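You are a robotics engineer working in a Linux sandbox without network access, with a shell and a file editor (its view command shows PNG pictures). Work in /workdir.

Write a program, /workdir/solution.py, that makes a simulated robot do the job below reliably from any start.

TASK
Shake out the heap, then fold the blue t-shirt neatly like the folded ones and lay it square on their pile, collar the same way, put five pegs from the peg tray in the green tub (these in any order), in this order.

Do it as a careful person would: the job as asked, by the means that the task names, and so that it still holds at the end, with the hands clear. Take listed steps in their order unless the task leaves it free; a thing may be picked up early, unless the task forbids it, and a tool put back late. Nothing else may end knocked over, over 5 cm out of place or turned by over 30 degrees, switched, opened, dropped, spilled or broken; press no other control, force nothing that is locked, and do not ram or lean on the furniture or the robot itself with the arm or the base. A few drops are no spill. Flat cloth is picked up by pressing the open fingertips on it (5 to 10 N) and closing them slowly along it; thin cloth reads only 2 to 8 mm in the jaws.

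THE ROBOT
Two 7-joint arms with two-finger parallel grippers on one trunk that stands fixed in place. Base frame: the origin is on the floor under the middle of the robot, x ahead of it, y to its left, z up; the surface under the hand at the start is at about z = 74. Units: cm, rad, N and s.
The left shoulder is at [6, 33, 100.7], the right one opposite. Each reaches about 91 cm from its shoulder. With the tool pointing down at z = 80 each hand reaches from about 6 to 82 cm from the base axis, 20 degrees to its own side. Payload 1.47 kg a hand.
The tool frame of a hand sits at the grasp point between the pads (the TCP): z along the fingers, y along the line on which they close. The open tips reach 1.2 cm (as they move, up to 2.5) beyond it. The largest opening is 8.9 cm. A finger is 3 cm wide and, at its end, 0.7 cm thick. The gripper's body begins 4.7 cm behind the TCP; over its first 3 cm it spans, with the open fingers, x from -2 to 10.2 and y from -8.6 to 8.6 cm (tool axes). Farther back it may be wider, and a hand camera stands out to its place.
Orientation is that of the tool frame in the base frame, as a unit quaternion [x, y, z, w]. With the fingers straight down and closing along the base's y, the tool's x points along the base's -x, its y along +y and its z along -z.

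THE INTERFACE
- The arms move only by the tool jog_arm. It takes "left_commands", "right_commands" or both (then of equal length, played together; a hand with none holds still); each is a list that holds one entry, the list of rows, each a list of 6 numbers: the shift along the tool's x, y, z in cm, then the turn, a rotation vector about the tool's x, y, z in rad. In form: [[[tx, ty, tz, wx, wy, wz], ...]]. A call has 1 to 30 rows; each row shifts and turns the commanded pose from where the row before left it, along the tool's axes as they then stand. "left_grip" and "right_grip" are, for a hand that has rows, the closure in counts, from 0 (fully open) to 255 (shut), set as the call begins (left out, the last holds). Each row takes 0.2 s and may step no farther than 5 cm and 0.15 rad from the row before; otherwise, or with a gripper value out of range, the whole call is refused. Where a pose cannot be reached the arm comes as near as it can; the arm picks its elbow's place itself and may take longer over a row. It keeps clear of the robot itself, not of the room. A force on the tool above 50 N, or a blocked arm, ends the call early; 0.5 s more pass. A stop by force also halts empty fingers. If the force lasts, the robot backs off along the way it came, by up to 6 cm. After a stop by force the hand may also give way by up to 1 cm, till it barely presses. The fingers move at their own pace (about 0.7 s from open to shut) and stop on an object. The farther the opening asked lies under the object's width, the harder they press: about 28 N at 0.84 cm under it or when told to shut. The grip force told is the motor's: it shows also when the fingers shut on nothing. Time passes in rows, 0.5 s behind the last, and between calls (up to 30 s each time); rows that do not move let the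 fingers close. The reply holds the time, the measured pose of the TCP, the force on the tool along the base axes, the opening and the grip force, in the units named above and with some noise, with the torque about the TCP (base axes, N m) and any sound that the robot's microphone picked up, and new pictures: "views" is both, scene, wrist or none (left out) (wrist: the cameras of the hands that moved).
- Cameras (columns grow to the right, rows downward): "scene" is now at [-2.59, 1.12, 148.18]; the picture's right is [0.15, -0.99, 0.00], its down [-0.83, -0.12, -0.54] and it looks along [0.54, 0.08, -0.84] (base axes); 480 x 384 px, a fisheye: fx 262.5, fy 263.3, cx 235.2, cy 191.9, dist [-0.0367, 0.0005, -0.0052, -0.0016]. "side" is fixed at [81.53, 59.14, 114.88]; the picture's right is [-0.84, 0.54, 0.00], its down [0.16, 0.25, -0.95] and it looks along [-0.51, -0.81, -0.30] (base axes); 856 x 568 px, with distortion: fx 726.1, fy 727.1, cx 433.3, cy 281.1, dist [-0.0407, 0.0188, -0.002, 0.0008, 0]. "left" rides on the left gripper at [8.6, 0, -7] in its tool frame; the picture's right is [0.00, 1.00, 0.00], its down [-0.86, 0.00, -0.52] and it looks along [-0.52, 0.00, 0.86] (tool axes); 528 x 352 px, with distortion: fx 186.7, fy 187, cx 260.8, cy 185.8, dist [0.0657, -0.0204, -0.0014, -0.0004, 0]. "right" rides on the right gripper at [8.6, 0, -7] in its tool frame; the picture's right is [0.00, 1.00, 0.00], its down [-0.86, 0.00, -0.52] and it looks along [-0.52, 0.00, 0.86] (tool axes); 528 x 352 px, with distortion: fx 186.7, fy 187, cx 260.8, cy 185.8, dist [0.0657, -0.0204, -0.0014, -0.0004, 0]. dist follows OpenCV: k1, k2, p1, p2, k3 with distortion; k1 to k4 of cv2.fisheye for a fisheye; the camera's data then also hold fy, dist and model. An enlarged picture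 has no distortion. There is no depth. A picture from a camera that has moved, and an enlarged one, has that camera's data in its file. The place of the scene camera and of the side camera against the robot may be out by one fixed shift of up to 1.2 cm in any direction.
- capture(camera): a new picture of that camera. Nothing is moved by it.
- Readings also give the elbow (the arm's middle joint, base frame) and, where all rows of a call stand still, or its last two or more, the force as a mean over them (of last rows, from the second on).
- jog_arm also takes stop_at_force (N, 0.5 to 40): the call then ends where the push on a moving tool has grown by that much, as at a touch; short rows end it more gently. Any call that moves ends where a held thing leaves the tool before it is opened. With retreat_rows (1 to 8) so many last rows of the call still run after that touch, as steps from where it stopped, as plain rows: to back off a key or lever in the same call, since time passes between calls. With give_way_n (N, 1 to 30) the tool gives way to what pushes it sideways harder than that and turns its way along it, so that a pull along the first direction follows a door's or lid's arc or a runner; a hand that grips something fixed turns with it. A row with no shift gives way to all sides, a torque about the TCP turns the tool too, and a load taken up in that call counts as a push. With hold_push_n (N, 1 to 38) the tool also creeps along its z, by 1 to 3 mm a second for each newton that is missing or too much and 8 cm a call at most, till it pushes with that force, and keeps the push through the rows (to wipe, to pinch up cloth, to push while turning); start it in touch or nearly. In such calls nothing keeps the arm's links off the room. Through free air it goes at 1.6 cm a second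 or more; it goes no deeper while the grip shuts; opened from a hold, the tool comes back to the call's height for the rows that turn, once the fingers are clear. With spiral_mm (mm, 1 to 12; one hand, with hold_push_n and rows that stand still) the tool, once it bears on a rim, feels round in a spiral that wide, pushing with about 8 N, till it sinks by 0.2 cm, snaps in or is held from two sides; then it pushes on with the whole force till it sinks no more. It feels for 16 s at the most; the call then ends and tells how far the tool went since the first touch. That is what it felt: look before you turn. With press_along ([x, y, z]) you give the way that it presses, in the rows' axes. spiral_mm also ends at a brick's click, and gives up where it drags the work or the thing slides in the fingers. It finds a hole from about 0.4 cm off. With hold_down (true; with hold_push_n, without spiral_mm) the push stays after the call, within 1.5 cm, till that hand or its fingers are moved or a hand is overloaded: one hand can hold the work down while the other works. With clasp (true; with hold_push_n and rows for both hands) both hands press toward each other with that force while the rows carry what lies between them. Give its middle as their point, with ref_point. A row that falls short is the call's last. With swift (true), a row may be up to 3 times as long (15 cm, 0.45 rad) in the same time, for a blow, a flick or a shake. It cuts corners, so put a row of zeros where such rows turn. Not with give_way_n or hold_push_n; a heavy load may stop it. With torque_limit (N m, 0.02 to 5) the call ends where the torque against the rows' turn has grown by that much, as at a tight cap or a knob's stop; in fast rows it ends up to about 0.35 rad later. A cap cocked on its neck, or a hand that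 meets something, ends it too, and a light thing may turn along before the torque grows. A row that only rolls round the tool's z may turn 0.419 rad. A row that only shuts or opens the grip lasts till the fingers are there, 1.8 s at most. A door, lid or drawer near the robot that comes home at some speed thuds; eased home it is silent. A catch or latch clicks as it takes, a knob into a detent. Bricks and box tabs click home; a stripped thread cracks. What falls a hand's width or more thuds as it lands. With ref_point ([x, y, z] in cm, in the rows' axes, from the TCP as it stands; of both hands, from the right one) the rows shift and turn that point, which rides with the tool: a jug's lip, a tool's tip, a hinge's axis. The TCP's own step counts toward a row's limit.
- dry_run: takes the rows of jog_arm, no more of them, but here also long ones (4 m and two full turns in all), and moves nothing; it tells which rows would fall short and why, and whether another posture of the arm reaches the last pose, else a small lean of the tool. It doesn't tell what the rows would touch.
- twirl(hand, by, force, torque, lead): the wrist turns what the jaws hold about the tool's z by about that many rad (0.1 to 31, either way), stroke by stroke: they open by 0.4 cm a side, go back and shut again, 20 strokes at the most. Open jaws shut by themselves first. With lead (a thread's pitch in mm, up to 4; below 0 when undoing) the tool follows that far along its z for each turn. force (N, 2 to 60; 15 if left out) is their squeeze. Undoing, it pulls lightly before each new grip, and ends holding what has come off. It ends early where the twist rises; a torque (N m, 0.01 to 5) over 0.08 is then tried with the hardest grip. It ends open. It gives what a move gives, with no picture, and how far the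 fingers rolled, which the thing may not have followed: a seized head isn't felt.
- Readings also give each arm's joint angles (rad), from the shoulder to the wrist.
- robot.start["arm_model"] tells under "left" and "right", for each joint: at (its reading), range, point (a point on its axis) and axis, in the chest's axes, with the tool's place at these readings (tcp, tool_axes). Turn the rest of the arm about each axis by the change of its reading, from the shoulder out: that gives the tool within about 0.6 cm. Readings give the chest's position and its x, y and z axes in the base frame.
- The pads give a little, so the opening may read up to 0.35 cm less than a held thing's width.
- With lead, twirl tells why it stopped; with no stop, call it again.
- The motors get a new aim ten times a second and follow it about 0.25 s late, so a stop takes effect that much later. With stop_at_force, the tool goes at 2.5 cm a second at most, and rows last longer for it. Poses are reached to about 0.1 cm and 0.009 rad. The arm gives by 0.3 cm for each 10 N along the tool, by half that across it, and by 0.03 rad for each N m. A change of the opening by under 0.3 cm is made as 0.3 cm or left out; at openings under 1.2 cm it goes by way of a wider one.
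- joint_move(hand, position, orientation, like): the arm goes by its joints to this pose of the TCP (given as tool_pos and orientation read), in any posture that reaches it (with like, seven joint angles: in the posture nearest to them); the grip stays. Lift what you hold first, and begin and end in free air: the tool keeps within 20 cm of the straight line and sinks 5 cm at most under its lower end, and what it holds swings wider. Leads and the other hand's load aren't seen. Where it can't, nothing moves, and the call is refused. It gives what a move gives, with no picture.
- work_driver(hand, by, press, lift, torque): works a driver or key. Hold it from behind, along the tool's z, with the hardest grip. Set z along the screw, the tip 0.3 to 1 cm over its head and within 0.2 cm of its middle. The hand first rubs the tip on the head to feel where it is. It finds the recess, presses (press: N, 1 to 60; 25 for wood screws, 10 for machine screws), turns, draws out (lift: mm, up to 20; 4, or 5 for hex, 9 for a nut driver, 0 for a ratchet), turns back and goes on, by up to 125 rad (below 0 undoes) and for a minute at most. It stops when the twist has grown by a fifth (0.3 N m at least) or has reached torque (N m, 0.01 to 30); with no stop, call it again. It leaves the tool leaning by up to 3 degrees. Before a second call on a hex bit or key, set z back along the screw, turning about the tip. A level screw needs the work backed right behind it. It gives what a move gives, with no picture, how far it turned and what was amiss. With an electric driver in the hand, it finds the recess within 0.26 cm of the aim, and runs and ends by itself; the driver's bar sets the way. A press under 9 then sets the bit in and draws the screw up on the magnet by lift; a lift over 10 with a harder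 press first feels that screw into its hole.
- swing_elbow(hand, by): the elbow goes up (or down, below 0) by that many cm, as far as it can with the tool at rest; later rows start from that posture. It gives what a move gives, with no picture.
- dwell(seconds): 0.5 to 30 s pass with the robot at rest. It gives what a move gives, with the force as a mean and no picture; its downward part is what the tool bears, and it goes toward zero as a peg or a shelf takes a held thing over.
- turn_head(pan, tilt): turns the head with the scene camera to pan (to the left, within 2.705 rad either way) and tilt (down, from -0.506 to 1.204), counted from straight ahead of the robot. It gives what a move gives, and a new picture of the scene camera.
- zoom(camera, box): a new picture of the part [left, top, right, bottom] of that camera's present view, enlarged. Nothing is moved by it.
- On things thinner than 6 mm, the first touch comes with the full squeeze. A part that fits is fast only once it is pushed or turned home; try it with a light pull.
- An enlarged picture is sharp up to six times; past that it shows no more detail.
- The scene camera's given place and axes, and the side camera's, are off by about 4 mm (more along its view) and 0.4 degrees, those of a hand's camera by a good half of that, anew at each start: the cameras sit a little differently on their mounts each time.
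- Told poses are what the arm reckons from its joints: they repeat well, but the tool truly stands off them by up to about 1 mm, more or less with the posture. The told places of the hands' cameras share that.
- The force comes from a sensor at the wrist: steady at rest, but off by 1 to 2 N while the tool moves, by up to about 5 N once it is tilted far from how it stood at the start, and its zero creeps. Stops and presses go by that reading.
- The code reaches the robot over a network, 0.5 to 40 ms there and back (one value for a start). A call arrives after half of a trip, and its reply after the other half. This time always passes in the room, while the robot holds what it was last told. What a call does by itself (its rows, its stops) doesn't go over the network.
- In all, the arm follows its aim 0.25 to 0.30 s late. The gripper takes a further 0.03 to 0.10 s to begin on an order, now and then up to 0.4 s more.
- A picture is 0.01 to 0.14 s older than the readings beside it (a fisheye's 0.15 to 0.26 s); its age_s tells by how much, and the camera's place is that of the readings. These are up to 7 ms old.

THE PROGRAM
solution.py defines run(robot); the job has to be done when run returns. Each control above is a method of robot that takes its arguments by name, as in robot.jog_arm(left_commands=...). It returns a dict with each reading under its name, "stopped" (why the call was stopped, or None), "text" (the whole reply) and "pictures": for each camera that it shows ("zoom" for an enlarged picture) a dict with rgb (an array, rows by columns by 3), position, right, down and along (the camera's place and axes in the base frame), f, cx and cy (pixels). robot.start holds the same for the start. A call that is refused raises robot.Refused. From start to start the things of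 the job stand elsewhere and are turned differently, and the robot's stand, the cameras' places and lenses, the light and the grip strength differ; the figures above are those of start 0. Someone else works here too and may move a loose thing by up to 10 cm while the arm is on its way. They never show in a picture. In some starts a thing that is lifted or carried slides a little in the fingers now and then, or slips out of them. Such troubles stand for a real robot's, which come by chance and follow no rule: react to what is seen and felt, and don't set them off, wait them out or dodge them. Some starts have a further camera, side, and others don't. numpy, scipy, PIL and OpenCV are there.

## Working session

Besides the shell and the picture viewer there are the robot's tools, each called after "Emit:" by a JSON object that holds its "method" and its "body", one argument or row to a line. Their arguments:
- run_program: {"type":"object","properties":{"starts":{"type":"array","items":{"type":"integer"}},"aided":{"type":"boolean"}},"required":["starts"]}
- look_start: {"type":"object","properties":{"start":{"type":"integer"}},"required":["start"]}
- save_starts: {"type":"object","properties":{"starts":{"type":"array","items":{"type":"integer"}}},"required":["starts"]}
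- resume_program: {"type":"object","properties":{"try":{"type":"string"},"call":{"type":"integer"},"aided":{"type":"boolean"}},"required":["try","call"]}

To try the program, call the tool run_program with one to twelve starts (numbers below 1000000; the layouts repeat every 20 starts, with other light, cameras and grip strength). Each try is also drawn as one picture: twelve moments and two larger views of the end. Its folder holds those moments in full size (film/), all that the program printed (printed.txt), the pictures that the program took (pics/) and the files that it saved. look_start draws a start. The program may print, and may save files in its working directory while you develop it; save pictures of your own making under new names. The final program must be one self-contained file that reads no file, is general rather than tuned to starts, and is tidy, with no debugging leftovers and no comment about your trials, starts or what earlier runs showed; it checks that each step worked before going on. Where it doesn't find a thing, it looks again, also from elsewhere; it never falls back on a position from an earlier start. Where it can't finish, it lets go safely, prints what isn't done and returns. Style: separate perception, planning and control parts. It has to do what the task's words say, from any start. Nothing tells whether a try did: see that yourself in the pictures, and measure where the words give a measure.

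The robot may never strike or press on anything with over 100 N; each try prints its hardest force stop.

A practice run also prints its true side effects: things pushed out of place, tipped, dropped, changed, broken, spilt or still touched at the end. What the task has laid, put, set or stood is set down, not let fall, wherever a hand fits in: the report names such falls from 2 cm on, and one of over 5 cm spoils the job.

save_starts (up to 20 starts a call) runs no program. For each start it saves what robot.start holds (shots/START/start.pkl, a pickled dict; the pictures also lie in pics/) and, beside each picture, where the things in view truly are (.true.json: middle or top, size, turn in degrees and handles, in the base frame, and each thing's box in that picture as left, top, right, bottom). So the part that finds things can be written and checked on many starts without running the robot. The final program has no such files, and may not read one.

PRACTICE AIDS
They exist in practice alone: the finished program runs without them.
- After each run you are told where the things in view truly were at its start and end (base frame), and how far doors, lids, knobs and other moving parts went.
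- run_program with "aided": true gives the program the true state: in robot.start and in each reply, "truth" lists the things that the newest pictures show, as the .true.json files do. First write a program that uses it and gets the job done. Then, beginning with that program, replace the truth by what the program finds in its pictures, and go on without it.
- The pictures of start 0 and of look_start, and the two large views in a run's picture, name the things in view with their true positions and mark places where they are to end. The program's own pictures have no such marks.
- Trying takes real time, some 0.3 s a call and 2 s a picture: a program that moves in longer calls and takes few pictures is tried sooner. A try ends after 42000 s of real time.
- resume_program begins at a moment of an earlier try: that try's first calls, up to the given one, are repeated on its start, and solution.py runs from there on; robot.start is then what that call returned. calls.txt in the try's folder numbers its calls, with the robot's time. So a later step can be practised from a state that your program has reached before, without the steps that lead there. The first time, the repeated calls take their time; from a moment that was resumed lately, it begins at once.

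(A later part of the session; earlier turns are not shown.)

```bash
cd /workdir && wc -l dev/src/*.py && cat dev/build.sh && cat dev/src/a_head.py dev/src/b_cam.py
```

```text
  137 dev/src/a_head.py
  121 dev/src/b_cam.py
  222 dev/src/c_see.py
  221 dev/src/d_plan.py
  238 dev/src/e_ctl.py
  537 dev/src/f_job.py
 1476 total
#!/bin/bash
cd /workdir; cat dev/src/{a_head,b_cam,c_see,d_plan,e_ctl,f_job}.py > solution.py; python3 -m py_compile solution.py && echo built; date
"""Shakes out a t-shirt, folds it, lays it on the pile and puts five pegs in the tub.

Lengths are in cm and angles in rad. On a shirt, u runs from the collar to the hem and v to the left of that.
"""
from itertools import permutations

import cv2
import numpy as np
from scipy.ndimage import gaussian_filter1d
from scipy.optimize import least_squares
from scipy.spatial import cKDTree
from scipy.spatial.transform import Rotation
from scipy.stats import theilslopes
import time, json, builtins, sys  #DEV
np.set_printoptions(precision=1, suppress=True, linewidth=170)  #DEV
_LOG = open('log.txt', 'w'); _T0 = time.time()  #DEV
def _r(x): return round(float(x), 2) if isinstance(x, (float, np.floating)) else {k: _r(v) for k, v in x.items()} if isinstance(x, dict) else [_r(v) for v in x] if isinstance(x, (list, tuple)) else x  #DEV
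def log(*a): builtins.print(*[_r(x) for x in a], file=_LOG, flush=True)  #DEV

TABLE = 74.0
QUARTER = np.pi / 2
SIDE = {"left": 1, "right": -1}
OTHER = {"left": "right", "right": "left"}


class Trouble(Exception):
    """A step that could not be done."""


# ---------------------------------------------------------------- geometry

def vec(*values):
    return np.array(values, float)


def norm(v):
    return float(np.linalg.norm(v))


def unit(v):
    return v / max(norm(v), 1e-9)


def heading(angle):
    return vec(np.cos(angle), np.sin(angle))


def bearing(v):
    return float(np.arctan2(v[1], v[0]))


def leftward(v):
    return vec(-v[1], v[0])


def wrap(angle, period=2 * np.pi):
    return (angle + period / 2) % period - period / 2


def turn(rotvec):
    return Rotation.from_rotvec(rotvec).as_matrix()


def rotvec(matrix):
    return Rotation.from_matrix(matrix).as_rotvec()


def distances(points, point):
    return np.linalg.norm(points - point, axis=-1)


def at_height(points, z):
    return np.concatenate([points, np.full(np.shape(points)[:-1] + (1,), z)], -1)


def resample(points, step):
    """Points at equal distances along a closed polyline."""
    points = np.vstack([points, points[:1]])
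    run_length = np.r_[0, np.cumsum(np.linalg.norm(np.diff(points, axis=0), axis=1))]
    at = np.arange(0, run_length[-1], step)
    return np.column_stack([np.interp(at, run_length, column) for column in points.T])


def normals(outline, span):
    """The outward normals of an anticlockwise outline."""
    along = np.roll(outline, -span, 0) - np.roll(outline, span, 0)
    return along[:, ::-1] * [1, -1] / (np.linalg.norm(along, axis=1, keepdims=True) + 1e-9)


def bends(outline, span):
    """By how much an anticlockwise outline turns to the left at each point."""
    edge = outline @ [1, 1j]
    return np.angle((np.roll(edge, -span) - edge) * np.conj(edge - np.roll(edge, span)))


class Frame:
    """Axes u and v on the table."""

    def __init__(self, origin, yaw):
        self.origin, self.yaw = vec(*origin), float(yaw)
        self.u, self.v = heading(yaw), leftward(heading(yaw))

    def at(self, u, v):
        return self.origin + np.multiply.outer(u, self.u) + np.multiply.outer(v, self.v)

    def local(self, points):
        return (points - self.origin) @ np.column_stack([self.u, self.v])
    def __repr__(self): return f"<{self.origin} {np.degrees(self.yaw):.1f} {getattr(self, 'size', '')}>"  #DEV


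class Box(Frame):
    """A rectangle around its origin."""

    def __init__(self, origin, yaw, size):
        super().__init__(origin, yaw)
        self.size = vec(*size)

    @classmethod
    def around(cls, points):
        yaw = wrap(np.radians(cv2.minAreaRect(points.astype(np.float32))[2]), np.pi / 2)
        return cls.aligned(points, yaw)

    @classmethod
    def aligned(cls, points, yaw):
        frame = Frame((0, 0), yaw)
        local = frame.local(points)
        return cls(frame.at(*(local.min(0) + local.max(0)) / 2), yaw, np.ptp(local, axis=0))

    def corners(self):
        return self.at(*(np.array([(1, 1), (-1, 1), (-1, -1), (1, -1)]) * self.size / 2).T)

    def gap(self, points):
        """How far the points lie outside; below 0 inside."""
        beyond = np.abs(self.local(points)) - self.size / 2
        return np.linalg.norm(np.maximum(beyond, 0), axis=-1) + np.minimum(beyond.max(-1), 0)



# -------------------------------------------------------------- perception

class Picture:
    """A picture together with the geometry of the camera that took it."""

    def __init__(self, data, mount_error=np.zeros(6)):
        self.data, self.rgb = data, data["rgb"]
        self.place = np.array(data["position"], float) + mount_error[:3]
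        self.axes = np.array([data["right"], data["down"], data["along"]], float) @ turn(mount_error[3:]).T
        self.focal = vec(data["f"], data.get("fy", data["f"]))
        self.centre = vec(data["cx"], data["cy"])
        self.dist = np.array(data.get("dist", [0] * 5), float)
        self.fisheye = data.get("model") == "fisheye"

    def project(self, points):
        c = (np.asarray(points, float) - self.place) @ self.axes.T
        k = self.dist
        if self.fisheye:
            r = np.hypot(c[..., 0], c[..., 1]) + 1e-9
            angle = np.arctan2(r, c[..., 2])
            gain = angle * np.polyval([k[3], k[2], k[1], k[0], 1], angle ** 2) / r
            x, y = c[..., 0] * gain, c[..., 1] * gain
        else:
            depth = np.maximum(c[..., 2], 1e-3)
            x, y = c[..., 0] / depth, c[..., 1] / depth
            r2 = np.minimum(x * x + y * y, 3.5)
            gain = np.polyval([k[4], k[1], k[0], 1], r2)
            x, y = (x * gain + 2 * k[2] * x * y + k[3] * (r2 + 2 * x * x),
                    y * gain + 2 * k[3] * x * y + k[2] * (r2 + 2 * y * y))
        return np.stack([x, y], -1) * self.focal + self.centre

    def cast(self, points, z):
        """Where the lines of sight through these points reach a height."""
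        rays = points - self.place
        return (self.place + rays * (z - self.place[2]) / rays[:, 2:])[:, :2]

    def hidden(self, points, rods):
        """Which of these points lie behind one of the rods."""
        rays = points - self.place
        rays /= np.linalg.norm(rays, axis=1, keepdims=True)
        behind = np.zeros(len(points), bool)
        for start, end, radius in rods:
            for ball in np.linspace(start, end, 12) - self.place:
                behind |= np.linalg.norm(np.cross(rays, ball), axis=1) < radius
        return behind

    def sample(self, points):
        """The colours seen at a grid of points, black where they are out of view."""
        uv = self.project(points).astype(np.float32)
        return cv2.remap(self.rgb, uv[..., 0], uv[..., 1], cv2.INTER_LINEAR)


class Plan:
    """A picture redrawn as seen from straight above, for things at one height."""

    def __init__(self, picture, z, box, cell=0.2):
        self.x0, x1, self.y0, y1 = box
        self.cell = cell
        self.x, self.y = np.meshgrid(np.arange(self.x0, x1, cell), np.arange(self.y0, y1, cell), indexing="ij")
        self.rgb = picture.sample(np.stack([self.x, self.y, np.full_like(self.x, z)], -1))

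    def points(self, mask):
        return np.column_stack([self.x[mask], self.y[mask]])

    def cells(self, points):
        return ((points - [self.x0, self.y0]) / self.cell)[..., ::-1].astype(np.float32)

    def values(self, image, points):
        cells = self.cells(points)
        flat = cells.reshape(-1, cells.shape[-2], 2)
        return cv2.remap(image, flat, None, cv2.INTER_LINEAR, borderMode=cv2.BORDER_REPLICATE).reshape(cells.shape[:-1])

    def cover(self, points, margin):
        """The mask of the hull of these points, grown by a margin."""
        hull = cv2.convexHull(self.cells(points).round().astype(np.int32))
        mask = cv2.fillConvexPoly(np.zeros(self.x.shape, np.uint8), hull, 1)
        return cv2.polylines(mask, [hull], True, 1, 1 + int(2 * margin / self.cell)) > 0

    def patches(self, mask, least):
        """The connected parts of a mask that have so many square cm, the largest first."""
        count, labels, stats, _ = cv2.connectedComponentsWithStats(mask.astype(np.uint8))
        order = 1 + np.argsort(-stats[1:count, cv2.CC_STAT_AREA])
        return [labels == i for i in order if stats[i, cv2.CC_STAT_AREA] * self.cell ** 2 >= least]

    def outline(self, mask, step=0.5):
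        """The outer edge of a patch, anticlockwise."""
        contours = cv2.findContours(mask.astype(np.uint8), cv2.RETR_EXTERNAL, cv2.CHAIN_APPROX_NONE)[0]
        edge = max(contours, key=len)[:, 0, ::-1] * self.cell + [self.x0, self.y0]
        if cv2.contourArea(edge.astype(np.float32), oriented=True) < 0:
            edge = edge[::-1]
        return resample(gaussian_filter1d(edge, 1.5, axis=0, mode="wrap"), step)


def tint(rgb, channel, against, blur=0.8):
    """How much one colour channel outweighs another, whatever the brightness and the picture's colour cast."""
    smooth = cv2.GaussianBlur(rgb.astype(np.float32), (0, 0), blur)
    ratio = np.log((smooth[..., channel] + 8) / (smooth[..., against] + 8))
    lit = (smooth.max(2) > 40) & (smooth.max(2) < 245)
    if lit.sum() < 50:
        return np.zeros_like(ratio)
    bright = lit & (smooth.mean(2) >= np.percentile(smooth.mean(2)[lit], 85))
    return np.where(smooth.max(2) > 12, ratio - np.median(ratio[bright]), 0)


def blue_mask(rgb):
    return (tint(rgb, 2, 0) > 0.25) & (tint(rgb, 2, 1) > 0.1) & (rgb[..., 0] < 200)


def green_mask(rgb):
    return (tint(rgb, 1, 0) > 0.25) & (tint(rgb, 1, 2) > 0.08)


def orange_mask(rgb):
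    return (tint(rgb, 0, 1) > 0.16) & (tint(rgb, 0, 2) > 0.35) & (rgb[..., 0] > 50)


def window(point, reach):
    return point[0] - reach, point[0] + reach, point[1] - reach, point[1] + reach
```

```bash
cd /workdir && cat dev/src/c_see.py
```

```text
WHOLE_TABLE = (20, 105, -72, 88)
TRAY_RIM, TUB_RIM, PEG_LEVEL = TABLE + 1.2, TABLE + 6, TABLE + 1.8

HALF_WIDTH = 23.3


class Room:
    """What stands on the table."""

    def __init__(self, edge, pile, top, tray, peg_tray, tub):
        self.edge, self.pile, self.top, self.tray, self.peg_tray, self.tub = edge, pile, top, tray, peg_tray, tub

    def clearance(self, points):
        """How far these points are from the trays, the tub and the table's edge."""
        gaps = [box.gap(points) for box in (self.tray, self.peg_tray, self.tub)]
        return np.min(gaps + [points[..., 0] - self.edge], 0)


def find_table_edge(picture, y):
    """The x at which the bright table top ends toward the robot."""
    plan = Plan(picture, TABLE, (10, 40, y - 20, y + 20))
    light = np.log(plan.rgb.mean(2) + 10)
    rise = gaussian_filter1d(np.median(np.gradient(light, axis=0), axis=1), 1.5)
    peak = (rise >= np.roll(rise, 1)) & (rise >= np.roll(rise, -1)) & (rise > 0.35 * rise.max())
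    return float(plan.x[peak, 0].max())


def find_pile(picture, top, box=WHOLE_TABLE):
    """The rectangle of the largest blue thing that fills one, with its outline."""
    plan = Plan(picture, top, box, 0.25)
    for patch in plan.patches(blue_mask(plan.rgb), 500):
        outline = plan.outline(patch)
        pile = Box.around(outline)
        if cv2.contourArea(outline.astype(np.float32)) > 0.78 * pile.size.prod():
            pile.outline = outline
            return pile
    return None


def find_tub(picture, box=WHOLE_TABLE):
    """The green tub's rim, with u across its narrow way."""
    plan = Plan(picture, TUB_RIM, box, 0.25)
    for patch in plan.patches(green_mask(plan.rgb), 60):
        tub = Box.around(plan.points(patch))
        if tub.size[0] > tub.size[1]:
            tub = Box(tub.origin, wrap(tub.yaw + np.pi / 2, np.pi), tub.size[::-1])
        if tub.size[1] < 26:
            return tub
    return None


def find_pegs(picture, box=WHOLE_TABLE, cell=0.2):
    """The orange pegs, with u along each."""
    plan = Plan(picture, PEG_LEVEL, box, cell)
    mask = cv2.morphologyEx(orange_mask(plan.rgb).astype(np.uint8), cv2.MORPH_CLOSE, np.ones((3, 3), np.uint8))
    pegs = []
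    for patch in plan.patches(mask, 3):
        points = plan.points(patch)
        along = np.linalg.svd(points - points.mean(0), full_matrices=False)[2][0]
        peg = Box.aligned(points, wrap(bearing(along), np.pi))
        if 4.5 < peg.size[0] < 11 and peg.size[1] < 5:
            pegs.append(peg)
    return pegs


def fit_tray(picture, guess, reach, turns, ends=True):
    """A cream tray near a guess, by the step in yellowness at its rim. Without ends only its sides are fitted."""
    plan = Plan(picture, TRAY_RIM, window(guess.origin, norm(guess.size) / 2 + reach + 1))
    yellow = tint(plan.rgb, 1, 2)
    yellow = np.where(blue_mask(plan.rgb) | orange_mask(plan.rgb) | green_mask(plan.rgb), np.nan, yellow)
    shifts, along = np.arange(-reach, reach, 0.1)[:, None], np.linspace(-0.35, 0.35, 40)[None]
    best = -np.inf, guess
    for yaw in guess.yaw + np.arange(-turns, turns + 0.001, 0.01):
        frame, total, limits = Frame(guess.origin, yaw), 0, np.outer(guess.size / 2, [-1, 1])
        for axis, end in np.ndindex(2, 2):
            if axis == 0 and not ends:
                continue
            out = (guess.size[axis] / 2 + shifts) * (2 * end - 1)
            line = np.broadcast_arrays(out, along * guess.size[1 - axis])
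            rows = plan.values(yellow, frame.at(*(line[::-1] if axis else line)))
            step = np.nan_to_num(np.clip(rows[:-6] - rows[6:], -0.06, 0.06)).mean(1)
            total += step.max()
            limits[axis, end] = out[np.argmax(gaussian_filter1d(step, 2)) + 3, 0]
        if total > best[0]:
            best = total, Box(frame.at(*limits.mean(1)), yaw, np.ptp(limits, axis=1))
    return best[1]


def find_linen_tray(picture, pile):
    return fit_tray(picture, Box(pile.origin, pile.yaw, pile.size + [2, 5.5]), 2.5, 0.05, ends=False)


def find_peg_tray(picture, pegs):
    row = Box.around(np.vstack([peg.corners() for peg in pegs]))
    return fit_tray(picture, Box(row.origin, row.yaw, row.size + [6, 3]), 2.5, 0.12)


def outline_shift(picture, seen, true):
    """How far a thing's outline is seen off its true place, by the edges that face away from the camera."""
    outward = normals(true, 3)
    away = np.sum(outward * (true - picture.place[:2]), axis=1) > 0.15 * distances(true, picture.place[:2])
    true, outward, tree, shift = true[away], outward[away], cKDTree(seen), np.zeros(2)
    for tolerance in (4, 3, 2, 1, 0.7, 0.5):
        misfit = np.sum((seen[tree.query(true + shift)[1]] - true - shift) * outward, axis=1)
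        near = np.abs(misfit) < tolerance
        shift += np.linalg.lstsq(outward[near], misfit[near], rcond=None)[0]
    return shift


def find_mount_error(picture, seen, true):
    """The least shift and turn of the head camera that bring places seen with it onto their true ones."""
    pixels = picture.project(seen)

    def misfit(error):
        off = Picture(picture.data, error).project(true) - pixels
        return np.r_[off.ravel() / 0.5, error[:3] / 0.8, error[3:] / 0.005]

    return least_squares(misfit, np.zeros(6), x_scale=[1] * 3 + [0.01] * 3).x


class Cloth:
    """The outline of the loose shirt, without the stretches where an arm or the pile hides it."""

    def __init__(self, picture, room, rods, z=TABLE + 0.6):
        plan = Plan(picture, z, (room.edge - 12, 105, -50, 80), 0.25)
        corners = room.pile.corners()
        pile = np.vstack([picture.cast(at_height(corners, level), z) for level in (TABLE, room.top)])
        parts = plan.patches(blue_mask(plan.rgb) & ~plan.cover(pile, 0.9), 20)
        outlines = [plan.outline(part) for part in parts if plan.points(part)[:, 0].max() > room.edge + 3]
        if not outlines:
            raise Trouble("the shirt is not in sight")
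        self.all, self.all_outward = np.vstack(outlines), np.vstack([normals(outline, 4) for outline in outlines])
        cut = plan.cover(pile, 1.6) | (cv2.erode(plan.rgb.max(2), np.ones((7, 7))) == 0)
        self.sure = ~picture.hidden(at_height(self.all, z), rods) & (plan.values(np.float32(cut), self.all) < 0.5)
        if self.sure.sum() < 20:
            raise Trouble("the shirt is hidden")
        self.points, self.outward = self.all[self.sure], self.all_outward[self.sure]
        self.sharp_bend, self.bend, self.broad_bend = (
            np.hstack([bends(outline, span) for outline in outlines])[self.sure] for span in (3, 6, 34))
        self.middle = plan.points(parts[0]).mean(0)

    def tip(self, direction, near=None, within=5.0):
        """The point that stands out farthest in a direction, or None."""
        points = self.points if near is None else self.points[distances(self.points, near) < within]
        return points[np.argmax(points @ direction)] if len(points) else None

    def pointing(self, tip):
        """The direction in which the cloth points at a tip."""
        return unit(tip - self.all[distances(self.all, tip) < 4].mean(0))

    def reach(self, frame, axis, sign, at, band=1.0):
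        """How far the cloth reaches along one axis of a frame, at a place on the other; nan where it isn't seen."""
        local = frame.local(self.points)
        found = sign * local[np.abs(local[:, 1 - axis] - at) < band, axis]
        return float(found.max()) if len(found) else np.nan


def find_hem(cloth, tips):
    """The hem's corners, by hand, if the shirt lies before the holding hands with a long, straight end. Else None."""
    held = np.mean(list(tips.values()), 0)[0]
    free = cloth.points[cloth.points[:, 0] < held - 12]
    if not len(free):
        return None
    corners = {hand: free[np.argmax(free @ [-1, 0.9 * side])] for hand, side in SIDE.items()}
    across = corners["left"] - corners["right"]
    width, depth = norm(across), held - max(corner[0] for corner in corners.values())
    if not 32 < width < 51 or width + depth < 66 or abs(bearing(across) - np.pi / 2) > 0.28:
        return None
    end = Frame(corners["right"], bearing(leftward(across)))
    bulge = [cloth.reach(end, 0, 1, -v) for v in np.linspace(2, width - 2, 15)]
    return corners if -1.5 < np.nanmin(bulge) and np.nanmax(bulge) < 6.8 else None


def find_collar(cloth, frame, within):
    """The point midway between the neck's two corners, near a frame's origin. Else None."""
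    sharp = (cloth.sharp_bend > 0.5) & (distances(cloth.points, frame.origin) < within + 8)
    corners = list(zip(cloth.points[sharp], cloth.sharp_bend[sharp]))
    best = 0, None
    for (left, one), (right, other) in permutations(corners, 2):
        neck = Frame((left + right) / 2, bearing(left - right) - QUARTER)
        if 12 < norm(left - right) < 16 and abs(wrap(neck.yaw - frame.yaw)) < 0.35 \
                and norm(neck.origin - frame.origin) < within and one + other > best[0] \
                and all(-3.5 < cloth.reach(neck, 0, -1, v) < 0.3 for v in (-2.5, 2.5)):
            best = one + other, neck.origin
    return best[1]


def find_body(cloth, lane):
    """The frame of a shirt whose upper part lies flat along a lane, by its neck and its sides. Else None."""
    collar = find_collar(cloth, lane, 11)
    log('   collar', collar)  #DEV
    if collar is None:
        return None
    frame = Frame(collar, lane.yaw)
    left, right = (cloth.reach(frame, 1, side, 35, 3) for side in (1, -1))
    left = left if left > 0 else 2 * HALF_WIDTH - right
    body = Frame(collar, bearing(frame.at(35, (left - right) / 2) - collar))
    folded_in = any(0 < cloth.reach(body, 1, side, 15, 6) < 24 for side in (1, -1))
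    log('   body', body, 'width', left + right, 'shoulders', [cloth.reach(body, 1, side, 15, 6) for side in (1, -1)])  #DEV
    return body if 43.5 < left + right < 51 and not folded_in and abs(body.yaw - lane.yaw) < 0.2 else None


def find_edge(cloth, frame, axis, sign, places):
    """A straight edge of the cloth: how far it lies along an axis at 0 on the other one, and its slope."""
    reach = np.array([cloth.reach(frame, axis, sign, at, 0.5) for at in places])
    seen = reach > (25 if axis == 0 else 8)
    if seen.sum() < 5:
        raise Trouble("an edge of the shirt is not in sight")
    slope, offset = theilslopes(reach[seen], places[seen], method="joint")[:2]
    return offset, slope


def scoop_contrast(picture, collar):
    """How clearly the seam of a neck that is cut deep, as at a shirt's front, shows in this frame."""
    plan = Plan(picture, TABLE + 0.8, window(collar.at(6, 0), 17), 0.1)
    light = np.log(plan.rgb.mean(2).astype(np.float32) + 5)
    seams = np.clip(cv2.GaussianBlur(light, (0, 0), 4.5) - cv2.GaussianBlur(light, (0, 0), 1.2), -0.05, 0.05)
    depth, middle, bend, v = np.meshgrid(np.arange(5.5, 11, 0.1), np.arange(-2, 2.1, 0.5), np.arange(0.05, 0.13, 0.01),
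                                         np.linspace(-6, 6, 40), indexing="ij")
    return float(plan.values(seams, collar.at(depth - bend * v ** 2, middle + v)).mean(-1).max())
```

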